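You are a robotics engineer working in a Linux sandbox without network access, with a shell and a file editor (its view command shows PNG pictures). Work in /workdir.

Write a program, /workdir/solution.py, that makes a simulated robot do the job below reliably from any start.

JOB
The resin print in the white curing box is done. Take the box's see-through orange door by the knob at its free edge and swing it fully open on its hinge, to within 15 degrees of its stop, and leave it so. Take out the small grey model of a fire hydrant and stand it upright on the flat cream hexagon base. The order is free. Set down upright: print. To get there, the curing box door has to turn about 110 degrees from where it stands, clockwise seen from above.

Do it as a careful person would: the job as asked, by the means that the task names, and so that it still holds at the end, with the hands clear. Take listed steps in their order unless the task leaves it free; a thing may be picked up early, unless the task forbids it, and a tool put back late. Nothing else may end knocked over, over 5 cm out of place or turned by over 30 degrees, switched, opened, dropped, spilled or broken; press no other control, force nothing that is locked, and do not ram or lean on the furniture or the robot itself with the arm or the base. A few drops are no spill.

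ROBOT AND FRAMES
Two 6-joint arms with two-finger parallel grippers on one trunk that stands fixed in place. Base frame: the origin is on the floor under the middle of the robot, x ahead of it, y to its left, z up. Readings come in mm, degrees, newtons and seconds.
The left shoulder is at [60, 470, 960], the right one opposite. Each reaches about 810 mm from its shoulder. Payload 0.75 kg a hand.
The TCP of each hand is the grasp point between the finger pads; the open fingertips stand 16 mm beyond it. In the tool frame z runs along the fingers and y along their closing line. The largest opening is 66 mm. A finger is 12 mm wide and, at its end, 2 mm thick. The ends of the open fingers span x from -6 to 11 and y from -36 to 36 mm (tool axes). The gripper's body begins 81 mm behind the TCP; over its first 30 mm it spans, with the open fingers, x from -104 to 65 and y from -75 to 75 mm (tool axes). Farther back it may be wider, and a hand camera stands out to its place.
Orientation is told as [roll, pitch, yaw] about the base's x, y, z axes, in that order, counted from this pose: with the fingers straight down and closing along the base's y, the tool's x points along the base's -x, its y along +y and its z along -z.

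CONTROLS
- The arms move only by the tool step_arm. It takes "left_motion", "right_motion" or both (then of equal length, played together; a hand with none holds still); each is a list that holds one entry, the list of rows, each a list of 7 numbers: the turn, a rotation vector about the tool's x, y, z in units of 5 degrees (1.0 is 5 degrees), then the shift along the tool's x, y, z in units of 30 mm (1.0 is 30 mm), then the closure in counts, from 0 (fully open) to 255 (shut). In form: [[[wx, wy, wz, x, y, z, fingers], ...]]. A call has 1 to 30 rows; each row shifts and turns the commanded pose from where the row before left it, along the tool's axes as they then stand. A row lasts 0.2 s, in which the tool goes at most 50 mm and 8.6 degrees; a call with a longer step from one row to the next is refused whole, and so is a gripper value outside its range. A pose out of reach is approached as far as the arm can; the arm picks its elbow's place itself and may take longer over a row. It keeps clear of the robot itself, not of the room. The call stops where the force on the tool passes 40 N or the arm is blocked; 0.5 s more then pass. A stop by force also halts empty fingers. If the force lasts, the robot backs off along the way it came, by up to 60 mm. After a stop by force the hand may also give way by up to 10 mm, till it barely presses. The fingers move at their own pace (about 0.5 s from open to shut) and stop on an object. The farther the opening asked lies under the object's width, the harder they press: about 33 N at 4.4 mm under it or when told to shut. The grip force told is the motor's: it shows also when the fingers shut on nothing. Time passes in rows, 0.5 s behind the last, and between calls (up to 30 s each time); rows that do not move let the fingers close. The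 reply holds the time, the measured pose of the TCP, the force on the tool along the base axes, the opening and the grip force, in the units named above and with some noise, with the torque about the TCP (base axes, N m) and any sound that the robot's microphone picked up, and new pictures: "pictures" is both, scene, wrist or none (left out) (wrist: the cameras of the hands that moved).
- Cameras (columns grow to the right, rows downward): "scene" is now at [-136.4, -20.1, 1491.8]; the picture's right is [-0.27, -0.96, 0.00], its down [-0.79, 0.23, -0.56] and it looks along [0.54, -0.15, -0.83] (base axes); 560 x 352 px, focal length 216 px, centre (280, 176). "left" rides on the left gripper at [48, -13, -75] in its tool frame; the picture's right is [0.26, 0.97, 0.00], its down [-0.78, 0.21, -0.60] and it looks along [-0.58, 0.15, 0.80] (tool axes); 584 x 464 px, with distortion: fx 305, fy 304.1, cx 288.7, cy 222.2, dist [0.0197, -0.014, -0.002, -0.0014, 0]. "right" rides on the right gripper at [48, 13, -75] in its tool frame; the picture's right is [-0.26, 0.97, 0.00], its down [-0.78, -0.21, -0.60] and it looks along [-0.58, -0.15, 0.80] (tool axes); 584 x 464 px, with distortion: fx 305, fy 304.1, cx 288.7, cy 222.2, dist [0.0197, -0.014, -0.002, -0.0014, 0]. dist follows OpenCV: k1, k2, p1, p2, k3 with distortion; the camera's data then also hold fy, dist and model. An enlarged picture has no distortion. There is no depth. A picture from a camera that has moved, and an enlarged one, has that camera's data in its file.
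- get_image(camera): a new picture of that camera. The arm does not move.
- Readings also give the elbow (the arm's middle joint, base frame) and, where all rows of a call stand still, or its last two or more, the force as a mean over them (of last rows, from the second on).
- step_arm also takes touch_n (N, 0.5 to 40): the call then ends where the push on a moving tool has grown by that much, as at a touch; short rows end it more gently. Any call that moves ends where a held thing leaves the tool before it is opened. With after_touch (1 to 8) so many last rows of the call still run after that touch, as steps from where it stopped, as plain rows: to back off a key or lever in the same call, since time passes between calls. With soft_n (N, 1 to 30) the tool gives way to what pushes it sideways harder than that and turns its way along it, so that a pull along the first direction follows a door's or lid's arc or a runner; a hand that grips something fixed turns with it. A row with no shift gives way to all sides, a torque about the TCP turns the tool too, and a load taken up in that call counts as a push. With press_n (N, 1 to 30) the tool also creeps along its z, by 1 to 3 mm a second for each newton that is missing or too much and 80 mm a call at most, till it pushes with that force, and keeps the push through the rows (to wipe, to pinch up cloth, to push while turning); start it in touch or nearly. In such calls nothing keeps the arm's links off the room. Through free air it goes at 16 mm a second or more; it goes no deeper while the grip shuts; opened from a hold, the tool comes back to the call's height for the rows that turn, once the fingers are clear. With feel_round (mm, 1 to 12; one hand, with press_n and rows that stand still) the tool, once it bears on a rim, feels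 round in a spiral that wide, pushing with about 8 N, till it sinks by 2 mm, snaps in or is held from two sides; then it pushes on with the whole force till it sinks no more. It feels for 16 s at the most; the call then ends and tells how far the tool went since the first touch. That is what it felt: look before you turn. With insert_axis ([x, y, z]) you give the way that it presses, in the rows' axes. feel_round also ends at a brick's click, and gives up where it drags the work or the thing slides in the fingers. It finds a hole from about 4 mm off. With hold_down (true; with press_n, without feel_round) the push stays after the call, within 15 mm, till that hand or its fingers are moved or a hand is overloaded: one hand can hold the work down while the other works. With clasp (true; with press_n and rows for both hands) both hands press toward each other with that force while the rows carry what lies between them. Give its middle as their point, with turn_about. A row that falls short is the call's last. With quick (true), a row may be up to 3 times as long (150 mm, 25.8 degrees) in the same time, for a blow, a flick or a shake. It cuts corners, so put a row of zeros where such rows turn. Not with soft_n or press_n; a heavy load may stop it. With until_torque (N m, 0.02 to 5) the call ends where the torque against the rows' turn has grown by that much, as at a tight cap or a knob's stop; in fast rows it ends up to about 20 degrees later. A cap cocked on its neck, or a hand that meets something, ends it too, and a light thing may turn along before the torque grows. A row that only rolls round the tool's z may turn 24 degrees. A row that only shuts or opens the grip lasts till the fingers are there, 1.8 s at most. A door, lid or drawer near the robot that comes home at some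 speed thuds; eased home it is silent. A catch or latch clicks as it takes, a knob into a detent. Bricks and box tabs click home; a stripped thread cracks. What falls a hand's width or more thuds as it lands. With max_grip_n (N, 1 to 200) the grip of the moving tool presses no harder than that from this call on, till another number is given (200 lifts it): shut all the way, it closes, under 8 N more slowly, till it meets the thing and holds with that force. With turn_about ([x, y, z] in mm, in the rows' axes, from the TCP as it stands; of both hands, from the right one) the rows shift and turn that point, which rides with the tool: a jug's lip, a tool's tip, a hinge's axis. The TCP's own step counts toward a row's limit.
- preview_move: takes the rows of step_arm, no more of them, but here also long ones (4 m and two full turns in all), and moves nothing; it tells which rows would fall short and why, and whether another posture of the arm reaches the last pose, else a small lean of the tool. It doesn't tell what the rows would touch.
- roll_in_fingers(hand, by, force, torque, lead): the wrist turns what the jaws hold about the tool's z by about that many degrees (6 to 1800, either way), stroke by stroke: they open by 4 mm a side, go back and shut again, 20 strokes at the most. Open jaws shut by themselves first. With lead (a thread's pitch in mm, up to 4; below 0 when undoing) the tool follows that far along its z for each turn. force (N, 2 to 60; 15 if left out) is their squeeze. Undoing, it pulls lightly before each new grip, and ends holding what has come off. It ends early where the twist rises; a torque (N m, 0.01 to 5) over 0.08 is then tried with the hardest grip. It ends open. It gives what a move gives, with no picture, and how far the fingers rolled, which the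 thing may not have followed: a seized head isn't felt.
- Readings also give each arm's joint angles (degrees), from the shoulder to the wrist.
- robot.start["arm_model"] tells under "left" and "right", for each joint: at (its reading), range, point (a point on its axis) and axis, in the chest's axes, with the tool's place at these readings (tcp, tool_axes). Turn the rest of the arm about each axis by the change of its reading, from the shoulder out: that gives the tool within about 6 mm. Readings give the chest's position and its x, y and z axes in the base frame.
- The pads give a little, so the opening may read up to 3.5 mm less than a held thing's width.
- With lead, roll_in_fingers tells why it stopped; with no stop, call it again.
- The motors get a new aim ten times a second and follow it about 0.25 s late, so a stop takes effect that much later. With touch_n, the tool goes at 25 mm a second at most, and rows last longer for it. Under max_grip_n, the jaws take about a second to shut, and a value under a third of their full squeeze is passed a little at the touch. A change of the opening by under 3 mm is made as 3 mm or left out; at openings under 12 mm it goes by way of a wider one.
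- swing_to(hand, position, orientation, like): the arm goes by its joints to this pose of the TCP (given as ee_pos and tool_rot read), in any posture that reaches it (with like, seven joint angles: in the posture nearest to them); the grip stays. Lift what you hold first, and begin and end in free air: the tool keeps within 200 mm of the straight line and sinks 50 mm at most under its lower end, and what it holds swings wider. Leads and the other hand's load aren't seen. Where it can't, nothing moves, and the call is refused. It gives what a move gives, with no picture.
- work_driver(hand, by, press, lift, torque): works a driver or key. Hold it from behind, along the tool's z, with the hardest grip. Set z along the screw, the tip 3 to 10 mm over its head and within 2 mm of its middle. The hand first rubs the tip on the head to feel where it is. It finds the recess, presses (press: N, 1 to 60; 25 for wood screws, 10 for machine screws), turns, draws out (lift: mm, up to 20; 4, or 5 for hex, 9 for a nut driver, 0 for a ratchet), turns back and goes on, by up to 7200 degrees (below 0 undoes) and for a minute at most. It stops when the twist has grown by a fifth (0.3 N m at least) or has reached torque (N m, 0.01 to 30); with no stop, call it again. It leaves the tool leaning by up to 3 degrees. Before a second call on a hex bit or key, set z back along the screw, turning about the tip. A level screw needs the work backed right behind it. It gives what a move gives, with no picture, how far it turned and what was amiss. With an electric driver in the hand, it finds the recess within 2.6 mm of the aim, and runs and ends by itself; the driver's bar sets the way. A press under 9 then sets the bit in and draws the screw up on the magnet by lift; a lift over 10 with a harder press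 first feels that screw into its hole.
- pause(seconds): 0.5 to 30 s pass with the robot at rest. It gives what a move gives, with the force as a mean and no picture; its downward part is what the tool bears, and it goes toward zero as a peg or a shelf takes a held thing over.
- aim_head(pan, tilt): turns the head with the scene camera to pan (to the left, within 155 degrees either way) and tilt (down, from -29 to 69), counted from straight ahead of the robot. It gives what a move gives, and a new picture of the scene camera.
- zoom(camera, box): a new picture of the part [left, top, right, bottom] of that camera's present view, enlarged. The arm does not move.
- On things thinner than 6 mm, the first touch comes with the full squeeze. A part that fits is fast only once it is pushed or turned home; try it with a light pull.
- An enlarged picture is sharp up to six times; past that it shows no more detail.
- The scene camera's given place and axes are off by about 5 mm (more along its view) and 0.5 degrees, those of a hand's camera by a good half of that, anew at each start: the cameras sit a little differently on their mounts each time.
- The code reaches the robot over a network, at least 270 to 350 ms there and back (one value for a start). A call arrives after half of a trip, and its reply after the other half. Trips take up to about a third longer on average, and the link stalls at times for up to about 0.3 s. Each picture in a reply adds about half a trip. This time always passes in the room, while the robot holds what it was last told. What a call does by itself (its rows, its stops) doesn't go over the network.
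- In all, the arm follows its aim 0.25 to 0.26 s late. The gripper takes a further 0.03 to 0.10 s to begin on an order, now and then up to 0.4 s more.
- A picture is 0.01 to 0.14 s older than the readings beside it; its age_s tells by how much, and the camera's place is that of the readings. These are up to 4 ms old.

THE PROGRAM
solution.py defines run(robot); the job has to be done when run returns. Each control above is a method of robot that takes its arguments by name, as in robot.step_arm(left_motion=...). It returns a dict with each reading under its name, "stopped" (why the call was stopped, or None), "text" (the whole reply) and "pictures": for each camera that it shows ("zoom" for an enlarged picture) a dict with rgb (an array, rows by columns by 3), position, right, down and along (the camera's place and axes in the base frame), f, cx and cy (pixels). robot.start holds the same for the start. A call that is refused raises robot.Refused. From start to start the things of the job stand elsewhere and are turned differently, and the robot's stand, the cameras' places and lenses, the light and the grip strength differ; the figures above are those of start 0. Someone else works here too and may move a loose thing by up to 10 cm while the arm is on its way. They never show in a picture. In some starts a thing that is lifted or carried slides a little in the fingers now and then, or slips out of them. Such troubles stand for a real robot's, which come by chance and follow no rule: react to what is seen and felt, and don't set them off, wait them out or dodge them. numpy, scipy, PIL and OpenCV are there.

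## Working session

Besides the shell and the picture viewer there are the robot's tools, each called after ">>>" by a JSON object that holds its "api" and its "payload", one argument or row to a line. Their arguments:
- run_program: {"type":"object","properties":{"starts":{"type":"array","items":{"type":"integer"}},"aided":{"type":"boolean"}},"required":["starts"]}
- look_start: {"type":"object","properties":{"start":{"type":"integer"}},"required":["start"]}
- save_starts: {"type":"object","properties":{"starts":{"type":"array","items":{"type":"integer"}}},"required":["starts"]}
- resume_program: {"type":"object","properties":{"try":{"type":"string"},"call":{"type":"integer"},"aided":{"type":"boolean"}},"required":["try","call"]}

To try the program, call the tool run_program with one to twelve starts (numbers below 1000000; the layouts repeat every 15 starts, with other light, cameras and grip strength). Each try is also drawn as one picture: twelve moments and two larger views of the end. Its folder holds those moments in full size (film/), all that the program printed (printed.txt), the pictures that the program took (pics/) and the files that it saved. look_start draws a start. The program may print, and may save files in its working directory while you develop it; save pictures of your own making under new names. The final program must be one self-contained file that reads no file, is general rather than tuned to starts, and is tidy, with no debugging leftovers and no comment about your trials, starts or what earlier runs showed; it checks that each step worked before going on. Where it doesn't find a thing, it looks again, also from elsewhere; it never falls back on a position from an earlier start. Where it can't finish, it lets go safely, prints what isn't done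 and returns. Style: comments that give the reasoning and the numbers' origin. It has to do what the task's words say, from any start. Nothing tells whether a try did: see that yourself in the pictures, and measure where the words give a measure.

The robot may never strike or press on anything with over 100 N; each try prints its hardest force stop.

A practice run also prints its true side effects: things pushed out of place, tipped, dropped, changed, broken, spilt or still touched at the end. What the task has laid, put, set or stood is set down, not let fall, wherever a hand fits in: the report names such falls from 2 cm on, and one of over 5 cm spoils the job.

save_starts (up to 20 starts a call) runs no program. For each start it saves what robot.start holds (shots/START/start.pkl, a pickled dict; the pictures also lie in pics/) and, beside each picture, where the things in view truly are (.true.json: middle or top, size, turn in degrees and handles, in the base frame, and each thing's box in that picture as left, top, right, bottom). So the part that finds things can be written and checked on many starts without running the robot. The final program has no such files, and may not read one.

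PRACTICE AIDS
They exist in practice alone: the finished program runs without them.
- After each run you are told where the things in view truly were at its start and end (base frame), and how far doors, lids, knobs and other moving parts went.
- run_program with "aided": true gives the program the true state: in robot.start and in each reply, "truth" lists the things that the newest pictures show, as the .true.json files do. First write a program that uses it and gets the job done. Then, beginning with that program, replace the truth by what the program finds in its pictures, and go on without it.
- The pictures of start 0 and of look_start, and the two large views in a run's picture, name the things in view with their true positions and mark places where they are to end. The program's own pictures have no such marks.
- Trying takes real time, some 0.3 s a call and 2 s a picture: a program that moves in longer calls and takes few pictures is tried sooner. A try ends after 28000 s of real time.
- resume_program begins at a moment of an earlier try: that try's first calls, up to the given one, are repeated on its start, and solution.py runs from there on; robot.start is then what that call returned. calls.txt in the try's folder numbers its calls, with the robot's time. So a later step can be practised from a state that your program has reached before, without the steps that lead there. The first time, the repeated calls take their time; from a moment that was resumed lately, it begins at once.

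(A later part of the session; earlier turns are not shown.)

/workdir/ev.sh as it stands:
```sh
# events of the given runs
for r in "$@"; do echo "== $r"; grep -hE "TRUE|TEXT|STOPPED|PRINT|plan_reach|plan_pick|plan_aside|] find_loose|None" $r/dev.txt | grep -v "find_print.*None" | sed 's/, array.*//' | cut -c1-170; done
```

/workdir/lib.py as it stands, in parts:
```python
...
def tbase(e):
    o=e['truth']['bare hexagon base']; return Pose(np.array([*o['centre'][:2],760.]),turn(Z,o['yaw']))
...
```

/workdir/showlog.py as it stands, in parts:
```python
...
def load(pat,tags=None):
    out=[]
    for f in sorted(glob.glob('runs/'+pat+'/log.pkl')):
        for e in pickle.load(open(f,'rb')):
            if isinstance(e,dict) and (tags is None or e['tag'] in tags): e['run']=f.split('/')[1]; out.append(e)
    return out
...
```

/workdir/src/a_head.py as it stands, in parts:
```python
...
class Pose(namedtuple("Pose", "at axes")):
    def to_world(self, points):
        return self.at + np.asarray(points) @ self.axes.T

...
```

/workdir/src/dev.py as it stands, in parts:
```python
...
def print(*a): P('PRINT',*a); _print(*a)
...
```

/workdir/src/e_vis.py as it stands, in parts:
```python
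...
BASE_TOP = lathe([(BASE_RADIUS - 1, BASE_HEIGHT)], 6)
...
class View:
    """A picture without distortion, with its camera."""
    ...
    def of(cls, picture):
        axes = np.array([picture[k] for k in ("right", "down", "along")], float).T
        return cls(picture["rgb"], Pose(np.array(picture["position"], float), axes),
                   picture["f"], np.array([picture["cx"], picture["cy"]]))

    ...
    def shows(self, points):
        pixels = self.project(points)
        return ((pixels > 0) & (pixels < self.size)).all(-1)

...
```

```bash
cd /workdir && ls runs | tail; wc -l runs/021*/dev.txt; cut -c1-210 runs/021_start7/dev.txt | sed -n 40,175p
```

```text
019_start1
019_start4
019_start5
019_start7
019_start8
020_start1
020_start2
021_start1
021_start11
021_start7
   149 runs/021_start1/dev.txt
   327 runs/021_start11/dev.txt
  1082 runs/021_start7/dev.txt
  1558 total
[12] find_base [0.71, 0.71] [ 687.8 -234.1  755.8] moved [-1.2  0.5  0.7] up [0. 0.]
[13] find_print [0.21, 0.19, 0.19] None
  r #46 t=108.3 [ 463.  -106.6  981.6] err [-1.3  1.3  0.7] [ 0.2 -0.1  0. ] F [ 2 -1  6] q [ 33  14 109  95  25  71] op 66.0
[14] find_chamber [0.78, 0.4, 0.39] [602.3  59.6 757.9] moved [-0.8 16.3  2. ] [-4.7 -5.1  7.5]
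[14] find_print [0.84, 0.84, 0.24] [565.8  25.3 820.3] moved [-30.6 -39.1  -0.1] [ 0.2 -0.2 -0. ]
plan_reach [-3.5 -0.2 29.5] head 3 tilt 45 camtop True q [ 43.  35.  90.  21.  10. 146.] 1.6
  r #49 t=119.2 [494.3 -46.1 858. ] err [-1.   0.8  0. ] [ 0.1 -0.1  0.1] F [-11 -10   6] q [ 43  35  90  22  10 145] op 66.0
[15] find_chamber [0.36, 0.36, 0.36] [601.1  62.  761.5] moved [-1.2  2.3  3.6] [ 0.7 -3.5 -2.1]
[15] find_print [0.2, 0.19, 0.11] None
  r #51 t=122.4 [510.8  -9.8 854.1] err [-0.3 -0.4 -1.3] [-2.2 -1.6  2.5] F [ -7 -17   4] q [ 46  41  81  -7  11 172] op 66.0
[16] find_chamber [0.55, 0.55, 0.55] [605.   57.8 757.4] moved [ 3.9 -4.1 -4.1] [-2.   4.5  1.6]
[16] find_print [0.68, 0.22, 0.21] [569.4  25.1 821.7] moved [ 0.1 -0.3  0.5] [-0.1  0.  -0. ]
  r #53 t=125.3 [546.2   2.1 861.3] err [-0.8  0.5  0.1] [ 0.2  0.2 -0.1] F [-19 -16   2] q [ 43  48  64   7  25 161] op 66.0
[17] find_chamber [0.69, 0.69, 0.69] [608.4  52.5 756.6] moved [ 3.4 -5.4 -0.8] [ 0.4 -0.3 -0.2]
[17] find_print [0.87, 0.3, 0.27] [572.5  19.2 820.4] moved [ 0.2 -0.2 -0.1] [-0.4  0.4  0. ]
  r #55 t=128.1 [568.3  18.9 849.3] err [ 0.3 -0.2 -0.5] [-0.1  0.3 -0.1] F [-22 -20   2] q [ 43  55  51   6  30 162] op 66.0
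[18] find_chamber [0.59, 0.59, 0.58] [608.9  49.5 756.9] moved [ 0.5 -3.   0.2] [-0.8  1.2 -0.3]
[18] find_print [0.88, 0.39, 0.28] [573.9  17.5 820.7] moved [-0.3  0.2 -1.1] [ 0.4 -0.8 -0. ]
  r #57 t=130.4 [570.6  17.9 850.5] err [0.5 0.1 0.3] [-0.2 -0.1  0.1] F [-22 -21   1] q [ 43  56  49   6  33 162] op 66.0
[19] find_chamber [0.59, 0.59, 0.59] [609.5  49.3 756.8] moved [ 0.6 -0.2 -0.1] [ 0.3 -0.2 -0. ]
[19] find_print [0.77, 0.34, 0.32] [574.3  17.1 820.6] moved [0.1 0.1 0.2] [ 0.2 -0.6  0. ]
   TRUE hydrant prin [582.0, 13.0, 852.0] [-48.8  -2.1  92. ] tilt 0 yaw 45.0
[20] find_held [0.78, 0.47, 0.46] [578.7  14.6 821.5] moved [ 3.8 -2.   0.8] [ 0.3 -0.8 -1. ]
  r #61 t=137.6 [571.8  18.1 850.4] err [ 0.2 -0.5 -4.4] [ 0.   0.1 -0. ] F [-1  0 -5] q [ 43  56  49   5  32 163] op 34.3
  r #62 t=138.9 [571.9  17.3 850.7] err [ 0.3 -1.3 -4.1] [-0.3  0.   0.1] F [ 8  6 -8] q [ 43  56  49   5  33 163] op 34.3
  r #63 t=140.2 [571.7  18.2 853.2] err [ 0.1 -0.4 -1.6] [-0.2 -0.  -0. ] F [ 5  4 -8] q [ 43  56  49   5  33 163] op 34.3
   TRUE hydrant prin [516.0, -59.0, 862.0] [-146.4   -6.4  102. ] tilt 1 yaw 44.0
  r #64 t=144.1 [504.1 -52.3 861.1] err [ 0.2  0.7 -1.8] [-0.1  0.  -0.1] F [16 14 -6] q [ 42  35  87  12  15 155] op 34.3
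[21] find_held [0.7] [510.9 -55.8 832.2] moved [0.  0.1 0.3] [-0.  -0.1 -0.1]
plan_carry 40 0.3
   TRUE hydrant prin [619.0, -206.0, 824.0] [-177.5 -183.1   64. ] tilt 5 yaw 28.0
  r #66 t=149.9 [ 607.2 -191.2  823.3] err [ 1.1 -0.2 -0.5] [-0.1 -0.2 -0.1] F [-16  -6   5] q [ 23  41  87  51  15 118] op 34.3
[22] find_held [0.73] [ 611.6 -193.   793.4] moved [ 0.  -0.1 -0.3] [-0.1 -0.1 -2. ]
[23] find_base [0.76, 0.76, 0.76] [ 698.3 -207.5  764.8] moved [ 8.  14.3  8.5] up [-4.7  4.6]
   TRUE hydrant prin [701.0, -217.0, 833.0] [-127.3 -248.9   73. ] tilt 3 yaw 29.0
  r #69 t=154.2 [ 690.7 -204.   830.9] err [ 0.3 -1.7 -1. ] [-0.5  0.1 -0.1] F [-23  -8   3] q [ 20  52  62  24  23 140] op 34.3
   TRUE hydrant prin [702.0, -216.0, 825.0] [-125.9 -248.9   65. ] tilt 3 yaw 29.0
  r #70 t=155.8 [ 691.3 -202.9  822.9] err [ 0.9 -0.6  1. ] [-0.2 -0.3  0. ] F [-2 -1  5] q [ 20  53  63  26  22 138] op 34.3
[24] find_held [0.73] [ 698.1 -206.4  793.7] moved [ 0.   0.7 -0. ] [ 0.2 -0.1 -1.2]
[25] find_base_under [0.31, 0.18, 0.18] [ 698.7 -222.3  762.6] moved [  0.4 -14.9  -2.2] [-0.1  0.4 -1.2]
   TRUE hydrant prin [702.0, -232.0, 821.0] [-137.2 -260.2   61. ] tilt 3 yaw 29.0
  r #73 t=159.0 [ 691.8 -217.9  818.4] err [ 0.9 -0.1  0.5] [ 0.2  0.2 -0.1] F [25  7 -9] q [ 19  53  64  30  22 133] op 34.3
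   TRUE hydrant prin [700.0, -231.0, 806.0] [-137.9 -258.1   46. ] tilt 3 yaw 29.0
  r #74 t=161.1 [ 689.3 -217.4  803.9] err [-1.6  0.4 -2. ] [ 0.   0.4 -0.1] F [-2 -1  5] q [ 19  54  65  32  20 131] op 34.3
  r #75 t=162.4 [ 689.8 -217.1  801.3] err [-1.1  0.7 -1.6] [0.1 0.3 0. ] F [-18  -6   7] q [ 19  54  64  32  20 130] op 34.3
  r #76 t=163.7 [ 690.7 -216.6  801.5] err [-0.2  1.2  1.6] [0.3 0.1 0.1] F [-18  -5   9] q [ 19  54  64  33  20 130] op 34.3
  r #77 t=165.3 [ 691.5 -216.6  801.4] err [0.6 1.2 4.5] [ 0.2 -0.3  0.2] F [-11  -3   9] q [ 19  54  64  33  20 129] op 34.3
   TRUE hydrant prin [703.0, -230.0, 802.0] [-135.1 -259.5   42. ] tilt 0 yaw 29.0
  r #79 t=169.7 [ 654.4 -238.6  839.1] err [-0.6  2.2  0.7] [ 0.  -0.   0.1] F [20  6 -7] q [ 18  43  80  40  18 121] op 66.0
  r #80 t=175.8 [ 473.5 -426.9 1228.9] err [ 1.3  4.  -3.8] [-0.2  0.4  0.1] F [13 -2  7] q [  1 -26 114  38  17 123] op 66.0
[26] refind_box [0.73, 0.43, 0.42] [603.1  43.4 755.9] moved [ 0.  0. -0.] [0. 0. 0.]
[26] find_door [0.7, 0.67, 0.66] 106.37503938138802
[27] find_base [0.87, 0.83] [ 690.5 -235.   752.8] moved [ 120.5 -155.    -3.1] up [0. 0.]
[28] find_base [0.58, 0.58] [ 688.  -234.1  755.8] moved [-2.5  0.9  3. ] up [0. 0.]
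[29] find_print [0.72, 0.72, 0.72] [ 691.  -237.8  769. ] moved [ 3.  -3.7 -0.8] [-0.2 -0.  -0. ]
PRINT EPISODE 0 rounds 1 time 176
plan_pick [ 697.4 -231.   805.7] head 10 tilt 45 camtop True foot towards -180 stands True q [  25.   36.   85.  -36.   18. -135.] 0.1
  r #89 t=205.3 [ 633.2 -240.5  870.5] err [-1.7  2.1  1.2] [-0.4  0.   0.4] F [-10  -7   5] q [  25   36   86  -36   18 -136] op 66.0
[30] refind_loose [0.75, 0.74, 0.47] [ 701.7 -227.8  774.3] moved [-1.3  2.2  0.3] [-7.3 -1.5  0.9] centre [ 701.  -224.2  802. ] axis [-2.6 12.7 99.1]
  r #91 t=208.6 [ 661.6 -236.2  840.4] err [ 0.9 -4.3 -0.7] [ 0.3  0.1 -0.2] F [-16 -10   4] q [  24   44   77  -33   18 -138] op 66.0
  r #92 t=210.0 [ 661.9 -231.8  840.3] err [ 1.2  0.1 -0.8] [0.4 0.1 0.1] F [-17 -10   4] q [  25   44   77  -33   18 -138] op 66.0
[31] refind_loose [0.75, 0.75, 0.74] [ 701.4 -226.4  774.1] moved [-0.4  1.4 -0.2] [-0.1  0.5  2.6] centre [ 700.7 -222.8  801.9] axis [-2.4 12.8 99.2]
  r #94 t=213.0 [ 682.4 -229.8  818.7] err [ 1.1 -3.1 -1. ] [ 0.3  0.1 -0.3] F [-19  -9   6] q [  24   50   69  -30   19 -141] op 66.0
  r #95 t=214.3 [ 682.5 -226.9  820.4] err [ 1.2 -0.2  0.7] [ 0.  -0.1 -0.1] F [ 1  0 -1] q [  24   50   69  -31   19 -141] op 66.0
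[32] refind_loose [0.74, 0.72, 0.72] [ 701.9 -225.5  773.9] moved [ 0.5  0.9 -0.2] [ 0.4 -0.9 -4.9] centre [ 701.1 -222.1  801.7] axis [-2.9 12.3 99.2]
  r #97 t=217.0 [ 697.  -227.3  805.2] err [ 1.4 -3.9 -0.1] [ 0.2 -0.2 -0.4] F [-21  -9   5] q [  24   54   64  -29   20 -143] op 66.0
  r #98 t=218.3 [ 696.1 -223.8  804.6] err [ 0.5 -0.4 -0.7] [ 0.1 -0.1 -0.1] F [-21 -11   6] q [  24   54   63  -29   20 -143] op 66.0
[33] refind_loose [0.69, 0.69, 0.68] [ 701.3 -225.2  774.8] moved [-0.6  0.3  0.9] [-0.1  0.  -1.7] centre [ 700.6 -221.7  802.6] axis [-2.5 12.5 99.2]
  r #100 t=220.9 [ 696.2 -223.   809.6] err [1.1 0.  3.4] [ 0.2 -0.2 -0.2] F [ 21  12 -11] q [  24   54   63  -29   21 -143] op 66.0
  r #101 t=222.4 [ 694.4 -222.8  806.4] err [-0.7  0.2  0.2] [-0.3 -0.2  0.4] F [5 2 6] q [  24   54   64  -29   20 -144] op 66.0
   TRUE hydrant prin [705.0, -234.0, 803.0] [-136.5 -263.8   43. ] tilt 0 yaw 32.0
[34] find_held [0.7, 0.69, 0.67] [ 702.9 -228.8  775.7] moved [ 1.8 -4.2  0.9] [-0.   0.1 -1.7]
   TRUE hydrant prin [662.0, -242.0, 846.0] [-172.5 -239.    86. ] tilt 0 yaw 31.0
  r #104 t=229.8 [ 652.9 -231.2  849.7] err [ 0.5 -0.8  1.3] [-0.  -0.3 -0.2] F [20 10 -9] q [  25   42   79  -36   18 -135] op 31.7
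[35] find_held [0.74] [ 661.6 -237.2  819.9] moved [-0.2  0.3  0.5] [-0.1 -0.1 -0.5]
   TRUE hydrant prin [559.0, -115.0, 827.0] [-155.6  -76.4   67. ] tilt 72 yaw -32.0
   TRUE hydrant prin [544.0, -100.0, 825.0] [-155.6  -55.2   65. ] tilt 78 yaw -38.0
  r #107 t=239.7 [538.  -92.5 834.1] err [0.1 0.  0.8] [-0.2  0.   0.2] F [11  9 -9] q [ 42  39  86 -36  17  -3] op 31.7
PRINT drill: drop, roll 130
   TRUE hydrant prin [524.0, -110.0, 778.0] [-176.8  -48.1   18. ] tilt 95 yaw -24.0
   TRUE hydrant prin [517.0, -107.0, 778.0] [-179.6  -41.    18. ] tilt 95 yaw -24.0
  r #109 t=243.4 [ 508.1 -107.5  872. ] err [ 0.3 -0.2  0.5] [ 0.1  0.3 -0.1] F [13 11 -7] q [ 43  30  95 -35  18  -3] op 65.7
  r #110 t=250.2 [ 470.9 -513.8 1220.2] err [ 1.3 -4.9 -0.6] [-0.2  0.5 -0.4] F [13 -2  5] q [ -1 -26 113 -32  21  -6] op 65.7
[36] refind_box [0.71, 0.43, 0.42] [603.2  43.3 755.8] moved [ 0.1 -0.  -0.1] [ 0.  0. -0.]
[36] find_door [0.71, 0.69, 0.69] 106.42934482452733
[37] find_base [0.97, 0.93] [ 689.1 -234.6  755.1] moved [ 119.1 -154.6   -0.7] up [0. 0.]
[38] find_base [0.72, 0.71] [ 687.9 -234.   755.8] moved [-1.2  0.5  0.7] up [0. 0.]
[39] find_print [0.21, 0.21, 0.2] None
  r #117 t=267.7 [ 464.8 -107.9  981.2] err [ 0.3 -0.   0.4] [-0.3  0.1 -0. ] F [-9 -7  3] q [ 33  14 109  93  24  73] op 65.7
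[40] find_chamber [0.77, 0.39, 0.39] [601.9  59.3 756.9] moved [-1.3 15.9  1.1] [-4.7 -5.   7.5]
[40] find_print [0.29, 0.26, 0.25] None
  r #119 t=271.4 [434.5 -71.4 976.3] err [-1.2 -1.2 -1.7] [0.1 0.5 0.2] F [14 10 -5] q [ 42  13 110 106  13  60] op 65.7
[41] find_chamber [0.77, 0.77, 0.77] [606.5  66.4 766.4] moved [4.6 7.2 9.5] [ 0.3 -0.3 -0. ]
[41] find_print [0.38, 0.37, 0.35] None
  r #121 t=275.9 [ 499.5 -111.   994.2] err [ 1.8 -1.  -0.6] [-0.2 -0.1 -0.2] F [-14  -6   0] q [ 31  16 102  81  24  78] op 65.7
[42] find_chamber [0.7, 0.66, 0.46] [603.8  50.5 751.7] moved [ -2.7 -16.  -14.7] [-0.5 -0.6 -0.5]
[42] find_print [0.26, 0.25, 0.19] None
  r #123 t=280.4 [ 472.8 -150.6  920.8] err [-0.1  0.1  0.9] [-0.2 -0.2  0. ] F [-4  0  3] q [ 27  20 102  56  38  94] op 65.7
[43] find_loose [0.76, 0.5, 0.42] [516.9 -79.2 772.5] moved [ 17.2 -14.4  22.6] [  64.    99.8 -110.7] centre [ 511.  -106.6  771.8] axis [-21.1 -97.7  -2.2]
[44] refind_loose [0.73, 0.72, 0.72] [516.9 -79.1 772. ] moved [-0.1  0.2 -0.4] [-0.1 -0.5 -0.1] centre [ 510.9 -106.4  771.4] axis [-21.2 -97.7  -2.3]
plan_pick [ 510.1 -110.   777.1] head 78 tilt 45 camtop False foot towards 78 stands False q [  21.   33.   99.   65.   40. -106.] 0.3
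  r #128 t=304.4 [ 499.1 -171.9  841.9] err [2.5 0.3 1.2] [ 0.   0.1 -0.2] F [-9 -2  4] q [  21   33   98   65   41 -105] op 65.7
[45] refind_loose [0.74, 0.66, 0.66] [506.1 -75.6 770. ] moved [-10.8   3.5  -2. ] [ 1.6 -1.   0.7] centre [ 500.4 -103.   768.5] axis [-20.  -97.8  -5.4]
  r #130 t=307.7 [ 493.6 -140.5  810.1] err [1.5 0.6 0.5] [ 0.   0.1 -0.3] F [-12  -7   7] q [  25   38   96   70   36 -108] op 65.7
[46] refind_loose [0.76, 0.76, 0.75] [507.6 -72.1 773.1] moved [1.5 3.5 3.1] [ 0.5 -1.2 -0.1] centre [501.9 -99.5 771.2] axis [-20.1 -97.7  -6.7]
  r #132 t=310.6 [ 497.5 -116.9  790.9] err [-0.6 -0.  -0.3] [-0.2 -0.3  0.1] F [-13  -8   7] q [  28   42   92   71   35 -107] op 65.7
[47] refind_loose [0.77, 0.76, 0.75] [509.2 -71.3 774.4] moved [1.7 0.8 1.3] [-0.5 -1.1 -0.2] centre [503.6 -98.7 772.7] axis [-20.2 -97.7  -6.2]
  r #134 t=313.4 [ 502.9 -102.4  778.3] err [ 0.1 -0.2 -0.2] [-0.  -0.1 -0.1] F [-13  -8   7] q [  29   46   88   71   34 -106] op 65.7
[48] refind_loose [0.78, 0.78, 0.78] [510.3 -71.4 774.7] moved [ 1.  -0.1  0.3] [-0.  -0.3  0.1] centre [504.6 -98.7 772.9] axis [-20.1 -97.8  -6.3]
  r #136 t=315.7 [ 503.3 -101.7  777.9] err [-0.5  0.6 -0.8] [ 0.1  0.3 -0.1] F [-14  -7   7] q [  29   46   88   70   34 -105] op 65.7
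   TRUE hydrant prin [520.0, -102.0, 781.0] [-173.9  -39.6   21. ] tilt 89 yaw -30.0
[49] find_held [0.53, 0.5, 0.48] [514.  -66.4 768.1] moved [ 3.1  5.1 -6.6] [-16.3   2.   -2.9]
   TRUE hydrant prin [512.0, -137.0, 817.0] [-204.4  -58.7   57. ] tilt 90 yaw -31.0
  r #139 t=322.4 [ 497.3 -135.3  815.1] err [-0.2 -0.7  1.5] [ 0.3 -0.1 -0.2] F [15  8 -9] q [  26   38   95   69   37 -106] op 27.1
plan_aside [521.6 -85.9 790.9] head 55 tilt 58 camtop True foot towards 47 q [ 37.  41.  80.  20.  30. 143.] 0.5
   TRUE hydrant prin [516.0, -119.0, 807.0] [-188.8  -48.8   47. ] tilt 44 yaw -84.0
   TRUE hydrant prin [526.0, -94.0, 817.0] [-164.   -38.2   57. ] tilt 13 yaw -160.0
   TRUE hydrant prin [528.0, -91.0, 819.0] [-160.5  -37.5   59. ] tilt 16 yaw -167.0
  r #142 t=338.5 [521.7 -85.7 824.5] err [ 0.1  0.2 -1.4] [-0.   0.3  0.3] F [-13 -11   4] q [ 36  41  80  20  30 143] op 27.1
[50] find_held [0.53] [520.4 -83.9 787.5] moved [-2.6 -0.7  0. ] [-0.8  2.1 -0.9]
plan_carry 40 0.2
   TRUE hydrant prin [606.0, -205.0, 819.0] [-186.  -173.2   59. ] tilt 14 yaw 180.0
  r #144 t=345.1 [ 600.4 -196.6  824.8] err [-0.7 -1.6 -1.4] [-0.4  0.4  0.1] F [-18  -8   3] q [ 24  41  80  19  28 143] op 27.1
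[51] find_held [0.65, 0.62, 0.58] [ 595.5 -197.2  788.8] moved [-5.4 -2.6  1. ] [-3.3  8.5 -0.4]
[52] find_base [0.31, 0.26, 0.24] None
[53] find_base [0.37] None
[54] find_base [] None
[55] find_base [0.45] [724.5 -82.8 751.1] moved [ 190.8 -298.5   -4.7] up [0. 0.]
[56] find_base [0.18, 0.14] None
plan_carry None 0.3
PRINT Trouble the hand does not reach the base
   TRUE hydrant prin [603.0, -208.0, 828.0] [-190.2 -173.2   68. ] tilt 14 yaw 180.0
  r #155 t=360.1 [ 597.6 -199.7  833.6] err [ 0.8 -0.1  1.6] [ 0.3  0.1 -0. ] F [19 10 -8] q [ 24  40  81  20  28 142] op 27.1
plan_aside [ 600.2 -146.6  803.6] head 46 tilt 47 camtop True foot towards 15 q [ 27.  42.  80.  38.  21. 119.] 0.5
   TRUE hydrant prin [608.0, -155.0, 832.0] [-149.2 -139.3   72. ] tilt 8 yaw -171.0
  r #156 t=363.1 [ 598.9 -145.1  836.7] err [-1.3  1.5 -1.9] [-0.2  0.1  0.2] F [-16  -7   4] q [ 27  42  80  37  21 119] op 27.1
```

```bash
cd /workdir && bash ev.sh runs/021_start7 | sed -n 25,330p | cut -c1-140 | grep -v "find_base " | awk 'NR<70 || NR>200'
```

```text
   TRUE hydrant prin [512.0, -137.0, 817.0] [-204.4  -58.7   57. ] tilt 90 yaw -31.0
plan_aside [521.6 -85.9 790.9] head 55 tilt 58 camtop True foot towards 47 q [ 37.  41.  80.  20.  30. 143.] 0.5
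   TRUE hydrant prin [516.0, -119.0, 807.0] [-188.8  -48.8   47. ] tilt 44 yaw -84.0
   TRUE hydrant prin [526.0, -94.0, 817.0] [-164.   -38.2   57. ] tilt 13 yaw -160.0
   TRUE hydrant prin [528.0, -91.0, 819.0] [-160.5  -37.5   59. ] tilt 16 yaw -167.0
   TRUE hydrant prin [606.0, -205.0, 819.0] [-186.  -173.2   59. ] tilt 14 yaw 180.0
plan_carry None 0.3
PRINT Trouble the hand does not reach the base
   TRUE hydrant prin [603.0, -208.0, 828.0] [-190.2 -173.2   68. ] tilt 14 yaw 180.0
plan_aside [ 600.2 -146.6  803.6] head 46 tilt 47 camtop True foot towards 15 q [ 27.  42.  80.  38.  21. 119.] 0.5
   TRUE hydrant prin [608.0, -155.0, 832.0] [-149.2 -139.3   72. ] tilt 8 yaw -171.0
   TRUE hydrant prin [609.0, -157.0, 809.0] [-149.9 -141.4   49. ] tilt 8 yaw -171.0
   TRUE hydrant prin [609.0, -159.0, 795.0] [-151.3 -142.8   35. ] tilt 8 yaw -171.0
   TRUE hydrant prin [609.0, -160.0, 791.0] [-152.  -143.5   31. ] tilt 8 yaw -172.0
   TRUE hydrant prin [610.0, -157.0, 788.0] [-149.2 -142.1   28. ] tilt 0 yaw -166.0
[65] find_loose [0.48, 0.45, 0.43] [434.8  17.9 761.3] moved [-65.1  82.9  10.7] [-90.9  24.8  27.2] centre [430.3  45.4 759.1] axis [-16.1 
[66] refind_loose [0.28, 0.27, 0.27] None
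[67] find_loose [0.52, 0.5, 0.48] [589.1 -89.  761. ] moved [-0.6 51.4 11.7] [-89.5  40.2   9.9] centre [594.2 -61.9 756.3] axis [ 18.2  96.
[68] refind_loose [0.36, 0.35, 0.35] None
[69] find_loose [0.58, 0.5, 0.44] [ 610.5 -149.7  730.8] moved [-69.1  66.2 -17.3] [6.6 2.2 0. ] centre [ 609.2 -150.5  758.8] axis [-4.7 -2
plan_pick [ 603.2 -154.   768.8] head 15 tilt 45 camtop True foot towards 60 stands True q [ 37.  33. 100. -75.  16. -89.] 0.1
[71] refind_loose [0.31, 0.31, 0.28] None
PRINT Trouble the print is not to be seen
[80] find_loose [0.48, 0.46, 0.46] [ 474.6 -138.8  782.1] moved [-24.8 -74.   32.2] [-65.1  50.5 -10.2] centre [ 491.3 -116.6  785.4] axis [
[81] refind_loose [0.32, 0.31, 0.3] None
[82] find_loose [0.49, 0.48, 0.46] [ 628.5 -152.8  763.6] moved [37.9 -9.6 13.5] [ 0.4 -5.6  0. ] centre [ 623.1 -150.7  791. ] axis [-19.3 
plan_pick [ 610.8 -153.3  801.5] head 15 tilt 45 camtop True foot towards -58 stands True q [  37.   30.   97.  -59.   18. -107.] 0.1
   TRUE hydrant prin [581.0, -160.0, 820.0] [-171.8 -123.7   60. ] tilt 0 yaw -165.0
   TRUE hydrant prin [630.0, -166.0, 813.0] [-141.4 -162.6   53. ] tilt 8 yaw -177.0
plan_carry None 0.3
PRINT Trouble the hand does not reach the base
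   TRUE hydrant prin [623.0, -166.0, 823.0] [-146.4 -157.7   63. ] tilt 8 yaw -177.0
plan_aside [ 598.  -148.5  800.1] head 16 tilt 45 camtop True foot towards 6 q [  35.   42.   82.  -47.   18. -112.] 0.4
   TRUE hydrant prin [604.0, -154.0, 829.0] [-151.3 -135.8   69. ] tilt 7 yaw -170.0
   TRUE hydrant prin [602.0, -154.0, 802.0] [-152.7 -134.4   42. ] tilt 7 yaw -170.0
   TRUE hydrant prin [604.0, -155.0, 790.0] [-152.  -136.5   30. ] tilt 7 yaw -170.0
   TRUE hydrant prin [605.0, -154.0, 788.0] [-150.6 -136.5   28. ] tilt 0 yaw -174.0
[102] find_loose [0.46, 0.46, 0.43] [ 465.8 -130.1  768.3] moved [-34.2 -65.3  17.9] [-66.   53.7 -12.7] centre [ 483.5 -108.4  770.4] axis 
[103] refind_loose [0.29, 0.27, 0.26] None
[104] find_loose [0.72, 0.49, 0.48] [ 619.5 -148.2  766.2] moved [28.5 -4.9 15.2] [ 2.8 -3.9  0. ] centre [ 614.6 -147.2  793.7] axis [-17.6
plan_pick [ 605.3 -149.9  802.2] head 15 tilt 45 camtop True foot towards -51 stands True q [  37.   30.   98.  -59.   18. -106.] 0.1
   TRUE hydrant prin [574.0, -160.0, 821.0] [-176.8 -118.8   61. ] tilt 0 yaw -174.0
   TRUE hydrant prin [631.0, -167.0, 815.0] [-141.4 -164.    55. ] tilt 8 yaw 173.0
plan_carry None 0.2
PRINT Trouble the hand does not reach the base
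   TRUE hydrant prin [623.0, -166.0, 827.0] [-146.4 -157.7   67. ] tilt 8 yaw 174.0
plan_aside [ 595.4 -148.9  801. ] head 16 tilt 46 camtop True foot towards 24 q [  35.   41.   83.  -45.   19. -113.] 0.3
   TRUE hydrant prin [603.0, -154.0, 830.0] [-152.  -135.1   70. ] tilt 7 yaw 180.0
   TRUE hydrant prin [602.0, -155.0, 802.0] [-153.4 -135.1   42. ] tilt 7 yaw 180.0
   TRUE hydrant prin [603.0, -156.0, 791.0] [-153.4 -136.5   31. ] tilt 7 yaw 180.0
   TRUE hydrant prin [604.0, -154.0, 788.0] [-151.3 -135.8   28. ] tilt 0 yaw 176.0
[126] find_loose [0.5, 0.45, 0.45] [434.5  22.3 757.2] moved [-66.4  88.2   6.1] [-92.3  26.2  25.1] centre [430.9  49.9 754. ] axis [-12.9 
[127] refind_loose [0.26, 0.25, 0.24] None
[128] find_loose [0.61, 0.55, 0.48] [ 619.2 -147.2  765.7] moved [28.5 -5.8 15.9] [ 3.3 -4.2 -0. ] centre [ 614.9 -146.4  793.3] axis [-15.6
plan_pick [ 605.2 -149.   802.5] head 15 tilt 45 camtop True foot towards -54 stands True q [  38.   30.   98.  -59.   18. -106.] 0.1
   TRUE hydrant prin [605.0, -150.0, 790.0] [-147.8 -133.6   30. ] tilt 0 yaw 175.0
   TRUE hydrant prin [577.0, -157.0, 820.0] [-172.5 -118.8   60. ] tilt 1 yaw 176.0
   TRUE hydrant prin [627.0, -162.0, 810.0] [-140.7 -157.7   50. ] tilt 8 yaw 163.0
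plan_carry None 0.3
PRINT Trouble the hand does not reach the base
   TRUE hydrant prin [615.0, -162.0, 823.0] [-149.2 -149.2   63. ] tilt 8 yaw 163.0
plan_aside [ 598.8 -149.3  799.4] head 16 tilt 46 camtop True foot towards 166 q [  35.   42.   82.  -46.   19. -112.] 0.4
   TRUE hydrant prin [606.0, -155.0, 829.0] [-150.6 -137.9   69. ] tilt 8 yaw 169.0
   TRUE hydrant prin [604.0, -157.0, 799.0] [-153.4 -137.9   39. ] tilt 7 yaw 169.0
   TRUE hydrant prin [607.0, -156.0, 791.0] [-150.6 -139.3   31. ] tilt 7 yaw 169.0
   TRUE hydrant prin [607.0, -155.0, 790.0] [-149.9 -138.6   30. ] tilt 8 yaw 169.0
   TRUE hydrant prin [607.0, -153.0, 788.0] [-148.5 -137.2   28. ] tilt 0 yaw 171.0
[150] find_loose [0.47, 0.46, 0.42] [ 474.  -139.2  783.5] moved [-26.8 -72.6  33.8] [-65.7  50.6  -9.2] centre [ 490.6 -116.8  786.2] axis 
[151] refind_loose [0.33, 0.31, 0.3] None
[353] refind_loose [0.35, 0.33, 0.29] None
[354] find_loose [0.46, 0.44, 0.44] [ 672.5 -333.5  758.7] moved [  -7.7 -111.1    6.9] [-6.   2.1 -0. ] centre [ 670.5 -328.3  786.1] axis 
[355] refind_loose [0.34, 0.34, 0.3] None
PRINT Trouble the print is not to be seen
[364] find_loose [0.44, 0.42, 0.38] None
[365] find_loose [0.48, 0.46, 0.46] [ 509.1 -161.9  773.4] moved [-81.9 -12.3  15.6] [-67.7  53.7  -9. ] centre [ 526.5 -140.   774.3] axis 
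[366] refind_loose [0.35, 0.34, 0.29] None
[367] find_loose [0.46, 0.46, 0.44] [ 621.2 -273.   763.8] moved [-61.1 -45.3   7. ] [-72.2  57.4  -9.9] centre [ 639.  -251.4  761.9] axis 
[368] refind_loose [0.32, 0.29, 0.27] None
PRINT Trouble the print is not to be seen
[377] find_loose [0.45, 0.44, 0.39] [580.  -78.6 763.4] moved [80.9 -7.4  4.9] [-86.   37.   15.8] centre [583.6 -51.  761. ] axis [13.  98.
[378] refind_loose [0.37, 0.36, 0.36] None
[379] find_loose [0.47, 0.44, 0.43] [ 509.  -162.1  772.1] moved [-81.3 -12.8  14.6] [-67.6  53.4  -9.1] centre [ 526.4 -140.2  773.2] axis 
[380] refind_loose [0.32, 0.3, 0.29] None
[381] find_loose [0.43, 0.43, 0.42] None
PRINT Trouble the print is not to be seen
[390] find_loose [0.51, 0.45, 0.44] [ 474.  -139.2  782.1] moved [-24.6 -73.9  32.8] [-65.   50.9 -10.8] centre [ 490.7 -116.9  785.3] axis 
[391] refind_loose [0.33, 0.33, 0.28] None
[392] find_loose [0.48, 0.47, 0.45] [589.3 -89.  760. ] moved [-0.1 54.9  9.8] [-89.8  40.5   9.5] centre [594.1 -61.8 755.5] axis [ 17.4  9
[393] refind_loose [0.32, 0.32, 0.31] None
[394] find_loose [0.44, 0.43, 0.43] None
PRINT Trouble the print is not to be seen
[403] find_loose [0.5, 0.46, 0.44] [ 473.6 -138.5  780.6] moved [-25.3 -73.5  31.5] [-65.2  50.6 -10.7] centre [ 490.2 -116.2  783.9] axis [
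[404] refind_loose [0.34, 0.34, 0.32] None
[405] find_loose [0.45, 0.43, 0.42] None
[406] find_loose [0.45, 0.44, 0.44] None
PRINT Trouble the print is not to be seen
[415] find_loose [0.46, 0.42, 0.41] [428.3 133.1 754.2] moved [-70.8 204.4  -3.8] [  53.7   96.  -115.3] centre [423.7 105.6 756. ] axis [-1
[416] refind_loose [0.22, 0.2, 0.2] None
[417] find_loose [0.49, 0.47, 0.45] [ 491.3 -153.5  778.6] moved [-99.   -4.1  21.5] [-66.5  52.4  -9. ] centre [ 508.6 -131.5  780.4] axis 
[418] refind_loose [0.33, 0.31, 0.31] None
[419] find_loose [0.44, 0.43, 0.43] None
PRINT Trouble the print is not to be seen
[428] find_loose [0.47, 0.43, 0.41] [ 474.2 -138.9  781.6] moved [-24.8 -73.7  31.7] [-65.3  51.3 -11. ] centre [ 491.  -116.7  784.6] axis 
[429] refind_loose [0.34, 0.34, 0.33] None
[430] find_loose [0.48, 0.45, 0.42] [ 498.7 -151.9  765.6] moved [-91.   -8.1  14.8] [-66.4  53.9 -12. ] centre [ 516.2 -130.1  767.4] axis 
[431] refind_loose [0.36, 0.34, 0.33] None
[432] find_loose [0.41, 0.37, 0.37] None
PRINT Trouble the print is not to be seen
PRINT EPISODE 3 rounds None time 701
```

```bash
cd /workdir && cat sl.py; cat lib.py; python sl.py '021_start7:51,52,53,55,56,43' 3 0.9
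```

```text
from lib import *
# usage: sl.py run idx,idx,.. cols scale
SH=dict(find_chamber=lambda p:(CHAMBER_SHAPE,Pose(p.to_world(PLATE*Z),p.axes)),find_print=lambda p:(PRINT_SHAPE,p),find_held=lambda p:(HELD_SHAPE,p.times(GRIP)),find_base=lambda p:(BASE_SHAPE,p),find_knob=lambda p:([KNOB_PARTS],p),find_box=lambda p:(BOX_SHAPE,p),refind_box=lambda p:(BOX_SHAPE,p),find_loose=lambda p:(PRINT_SHAPE,p),refind_loose=lambda p:(HELD_SHAPE,p.times(GRIP)),find_base_under=lambda p:([[BASE_TOP]],p))
ims=[]; s=float(sys.argv[3])
for spec in sys.argv[1].split():
  run,idx=spec.split(':'); L=load(run)
  for i in map(int,idx.split(',')):
    e=L[i]; v=View.of(e['pic']); im=canvas(v,s,0.8)
    for name,a,r,q in e['calls']:
        if isinstance(r,tuple) and name in SH: show(im,v,*SH[name](Pose(*r[1:])),s,(0,255,0) if 'print' in name or 'held' in name else (255,200,0),7)
    ims.append(label(im,f"{run[-9:]} {i} "+' '.join(f"{c[0][5:]}{c[3][:1]}" for c in e['calls'])))
mont(ims,'tmp/m.png',int(sys.argv[2]),1)
import sys,pickle,glob,time
from showlog import load,label
from mont import mont
import os
for f in ['a_head.py','b_things.py','c_kin.py','d_plan.py','e_vis.py','f_find.py']:
    if os.path.exists('/workdir/src/'+f): exec(compile(open('/workdir/src/'+f).read(),f,'exec'))
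np.set_printoptions(precision=1,suppress=True,linewidth=200)
def canvas(v,s=1,gamma=1):
    im=cv2.resize(v.rgb[:,:,::-1].copy(),None,fx=s,fy=s,interpolation=cv2.INTER_CUBIC)
    return (255*(im/255.)**gamma).astype(np.uint8)
def dots(im,v,P,s=1,col=(0,255,0),r=3):
    for u in np.atleast_2d(v.project(P)):
        if abs(u).max()<5000: cv2.circle(im,(int(round(u[0]*s*4-2)),int(round(u[1]*s*4-2))),r,col,-1,cv2.LINE_AA,2)
    return im
def show(im,v,shape,pose,s=1,col=(0,255,0),sp=5): return dots(im,v,pose.to_world(v.outline(shape,pose,sp/s)[0]),s,col)
def wire(im,v,pose,b,s=1,col=(0,255,0)):
    C=cuboid(*b)
    for i in range(8):
        for j in range(i):
            if bin(i^j).count('1')==1 and length(C[i]-C[j])>0: dots(im,v,pose.to_world(np.linspace(C[i],C[j],int(length(C[i]-C[j])/2)+2)),s,col,2)
def tbox(e):
    o=e['truth']['curing box']; return Pose(np.array([*o['centre'][:2],760.]),turn(Z,o['yaw']))
def hit(v,pose,u,axis,val):
    o=pose.to_local(v.camera.at); d=pose.axes.T@v.camera.axes@np.r_[(np.array(u)-v.centre)/v.f,1]
    return o+d*(val-o[axis])/d[axis]
_best_of=best_of; Q=[]
def best_of(fits,least):
    fits=list(fits); Q[:]=sorted([round(float(f.quality),2) for f in fits])[::-1]; return _best_of(fits,least)
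def err(p,t): return 'NONE' if p is None else f"{p.at-t.at} {turn_of(p.axes@t.axes.T)}"
def tbase(e):
    o=e['truth']['bare hexagon base']; return Pose(np.array([*o['centre'][:2],760.]),turn(Z,o['yaw']))
LAYOUTS={0:(544,49,45),1:(580,14,45),2:(570,0,0),4:(509,84,45),6:(570,-100,0),7:(615,49,45),10:(544,120,45),11:(620,-50,0)}
def lbox(k): x,y,a=LAYOUTS[k]; return Pose(np.array([x,y,760.]),turn(Z,a))
```

```bash
cd /workdir && ls -la tmp/m.png && grep -n "plan_carry None" -B14 runs/021_start7/dev.txt | sed -n 16,48p | cut -c1-190
```

```text
-rw-r--r-- 1 agent agent 1763484 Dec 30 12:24 tmp/m.png
--
244-  r #223 t=558.7 [ 601.2 -147.4  795.2] err [-0.2  0.6  0.1] [-0.1 -0.3  0.2] F [-13  -9   7] q [  35   47   81  -61   17 -106] op 66.0
245-[87] refind_loose [0.78, 0.78, 0.78] [ 607.5 -149.3  763.8] moved [-0.6  0.3  0.1] [-0.2  0.1  0.5] centre [ 606.2 -146.   791.5] axis [-4.8 11.9 99.2]
246-  r #225 t=561.0 [ 602.7 -147.2  797.1] err [1.9 0.5 1.9] [ 0.1 -0.2 -0.3] F [ 0 -1  0] q [  35   47   81  -59   17 -107] op 66.0
247-[88] find_held [0.69, 0.47, 0.46] [ 607.2 -147.2  763.4] moved [-0.5  2.7 -0.4] [ 0.1 -0.2 -2.4]
248-   TRUE hydrant prin [581.0, -160.0, 820.0] [-171.8 -123.7   60. ] tilt 0 yaw -165.0
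249-  r #228 t=567.6 [ 575.4 -153.5  829.2] err [0.5 1.5 2.4] [ 0.5 -0.3 -0.1] F [ 15  10 -10] q [  37   39   90  -64   17 -101] op 36.3
250-[89] find_held [0.66] [ 579.5 -152.8  794.9] moved [ 0.4  0.1 -0.2] [ 0.1 -0.3 -1.4]
251-plan_carry 10 0.2
252-   TRUE hydrant prin [630.0, -166.0, 813.0] [-141.4 -162.6   53. ] tilt 8 yaw -177.0
253-  r #230 t=571.3 [ 624.3 -158.8  821.6] err [ 0.2  1.5 -0.9] [0.2 0.2 0.1] F [-16 -11   5] q [  34   47   75  -47   22 -107] op 36.3
254-[90] find_held [0.63] [ 627.5 -154.8  787.6] moved [0.2 0.  0.1] [ 0.5 -0.1 -0.5]
255-[91] find_base [0.3, 0.26] None
256-[92] find_base [0.43] [715.5 -75.5 751.3] moved [145.5   4.5  -4.5] up [0. 0.]
257-[93] find_base [0.27, 0.25] None
258:plan_carry None 0.3
--
303-  r #275 t=674.5 [ 596.3 -145.3  795.2] err [-0.3 -1.   0.1] [ 0.2  0.2 -0.3] F [ 1 -1 -7] q [  36   46   82  -60   17 -106] op 66.0
304-[110] find_held [0.71, 0.57, 0.44] [ 603.1 -143.6  764.4] moved [-0.3  2.6  0.7] [ 0.3 -0.1 -0.2]
305-   TRUE hydrant prin [574.0, -160.0, 821.0] [-176.8 -118.8   61. ] tilt 0 yaw -174.0
306-  r #278 t=681.8 [ 566.1 -153.2  829. ] err [-0.8 -0.5  1.2] [ 0.1 -0.1  0.4] F [ 15  10 -10] q [  37   38   92  -64   17 -101] op 36.6
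307-[111] find_held [0.71] [ 572.5 -152.2  796.4] moved [-0.  -0.1 -0. ] [-0.   0.   0.3]
308-plan_carry 10 0.2
309-   TRUE hydrant prin [631.0, -167.0, 815.0] [-141.4 -164.    55. ] tilt 8 yaw 173.0
310-  r #280 t=685.6 [ 622.7 -159.4  822.3] err [1.  0.7 0.1] [0.1 0.2 0.1] F [-16 -11   4] q [  34   46   76  -46   23 -108] op 36.6
311-[112] find_held [0.63] [ 628.7 -155.7  789.3] moved [ 0.6  0.2 -0.4] [ 0.5 -0.3 -1.2]
312-[113] find_base [0.27] None
313-[114] find_base [0.36] None
314-[115] find_base [] None
315-[116] find_base [0.4] [723.4 -82.6 751.7] moved [ 189.8 -298.4   -4.2] up [0. 0.]
316-[117] find_base [0.21, 0.16] None
317:plan_carry None 0.2
--
```

View /workdir/tmp/m.png

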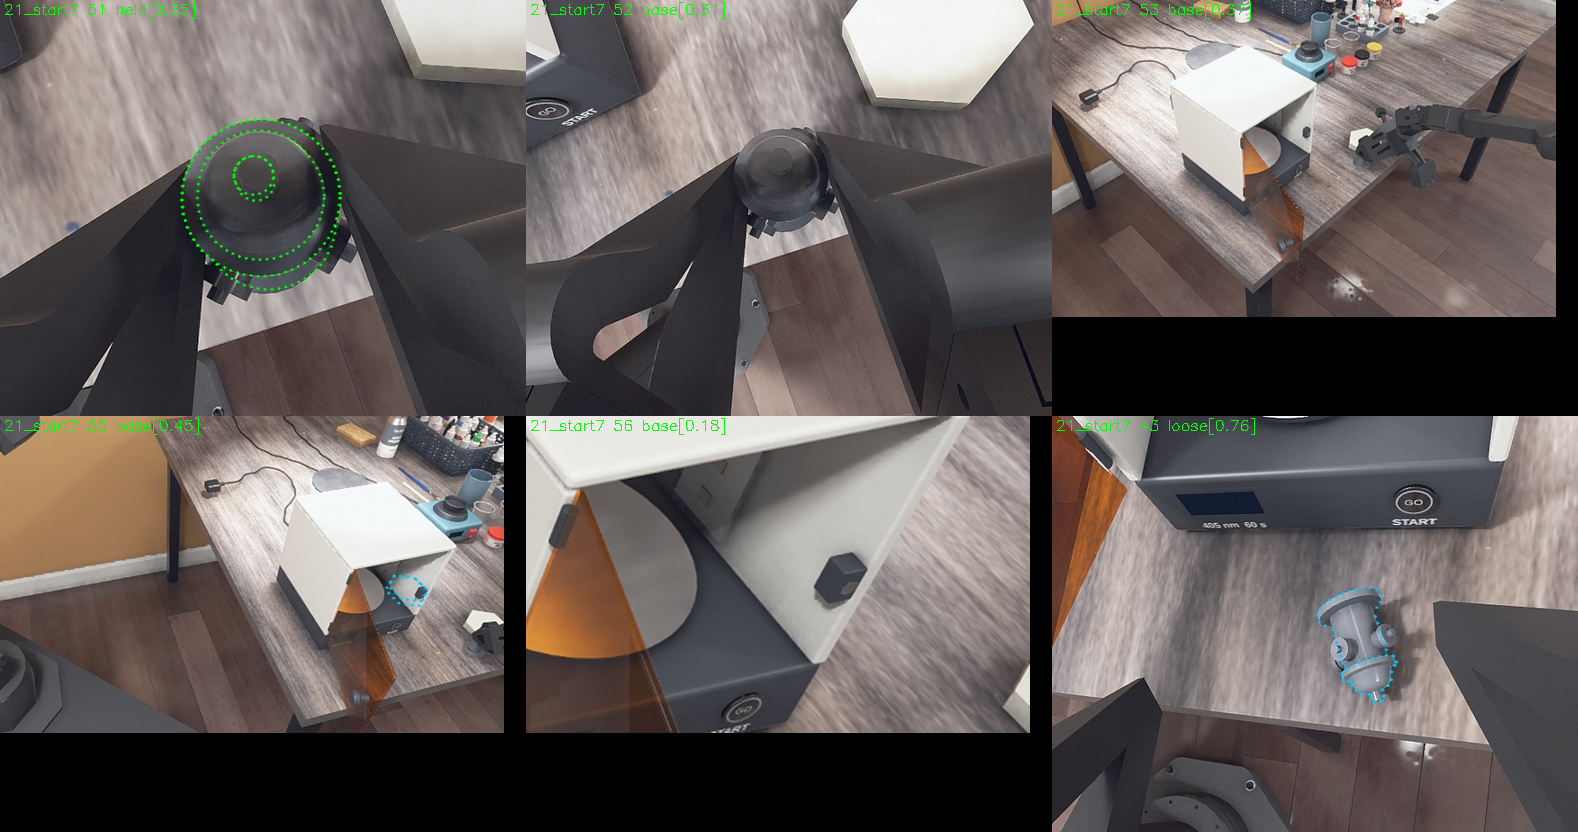

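```bash
cd /workdir && cat > t13.py <<'E'
from lib import *
import os
# all hand-camera find_base calls
for run in sorted(glob.glob('runs/02*')):
    L=load(os.path.basename(run))
    for i,e in enumerate(L):
        for name,a,r,q in e['calls']:
            if name=='find_base' and e['cam']=='right':
                v=View.of(e['pic']); t=tbase(e)
                rim=v.shows(Pose(a[0],np.eye(3)).to_world(BASE_TOP)).mean()
                print(run[5:],i,q,'guess',a[0],'true',t.at,'res',None if r is None else r[1]-a[0],None if r is None else np.degrees(r[2][:2,2]),'cam',v.camera.at,'rim',round(rim,2))
E
python t13.py; python sl.py '021_start7:23,52,91,113' 2 1.2
```

```text
020_start1 23 [0.76, 0.76, 0.76] guess [ 724.  -296.8  772.9] true [ 725. -289.  760.] res [ 7.8 -1.6  0.4] [-0.8 -3.5] cam [ 704.8 -407.5  927.4] rim 1.0
020_start1 49 [0.72, 0.72, 0.72] guess [ 728.4 -295.9  772.9] true [ 725. -289.  760.] res [ -4.8 -10.1  -8.6] [-0.2 -2.4] cam [ 628.1 -323.5  928.2] rim 0.83
020_start1 112 [0.72, 0.72, 0.72] guess [ 722.4 -298.1  756.1] true [ 725. -289.  760.] res [-6.   4.2 -0.6] [ 0.8 -4.7] cam [ 619.5 -268.1  908.3] rim 0.67
021_start1 22 [0.73, 0.73, 0.72] guess [ 724.6 -296.9  772.7] true [ 725. -289.  760.] res [ 6.9 -1.   0.9] [-0.9 -3.4] cam [ 704.6 -405.   929.1] rim 1.0
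021_start11 22 [0.66, 0.65, 0.64] guess [ 597.2 -322.5  759.1] true [ 602. -325.  760.] res [-3.6 -1.  -2.3] [ 0.2 -3.6] cam [ 487.5 -306.5  912.5] rim 0.67
021_start7 23 [0.76, 0.76, 0.76] guess [ 690.3 -221.7  756.3] true [ 702. -229.  760.] res [ 8.  14.3  8.5] [-4.7  4.6] cam [ 601.  -212.8  910. ] rim 1.0
021_start7 52 [0.31, 0.26, 0.24] guess [ 681.7 -221.8  751.2] true [ 702. -229.  760.] res None None cam [ 604.9 -202.3  914.4] rim 1.0
021_start7 91 [0.3, 0.26] guess [ 681.9 -221.5  750.3] true [ 702. -229.  760.] res None None cam [ 607.5 -184.   906.3] rim 0.67
021_start7 113 [0.27] guess [ 681.9 -221.8  751.6] true [ 702. -229.  760.] res None None cam [ 606.3 -184.7  906.8] rim 0.67
021_start7 137 [0.31, 0.29, 0.2] guess [ 680.6 -216.9  748.5] true [ 702. -229.  760.] res None None cam [ 604.6 -179.9  902.8] rim 0.67
021_start7 161 [0.27, 0.16, 0.14] guess [ 680.3 -217.4  747. ] true [ 702. -229.  760.] res None None cam [ 602.8 -180.   899.6] rim 0.67
021_start7 182 [0.8, 0.7, 0.66] guess [ 685.  -231.2  752.6] true [ 702. -229.  760.] res [11.7 26.7 12.8] [-5.7  5. ] cam [ 596.2 -234.6  907.7] rim 0.83
021_start7 230 [] guess [ 682.2 -221.6  749.8] true [ 702. -228.  760.] res None None cam [ 595.5 -243.2  895.1] rim 0.5
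021_start7 253 [0.27, 0.27, 0.22] guess [ 683.3 -223.6  748.6] true [ 702. -228.  760.] res None None cam [ 603.  -184.1  899.8] rim 0.67
021_start7 280 [0.27, 0.22, 0.22] guess [ 675.6 -212.6  748.1] true [ 702. -228.  760.] res None None cam [ 574.6 -191.2  902.1] rim 0.67
021_start7 300 [0.76, 0.76, 0.64] guess [ 681.6 -227.4  756.5] true [ 702. -228.  760.] res [16.  23.5 10.1] [-6.2  4.9] cam [ 589.9 -228.8  911.3] rim 0.83
```

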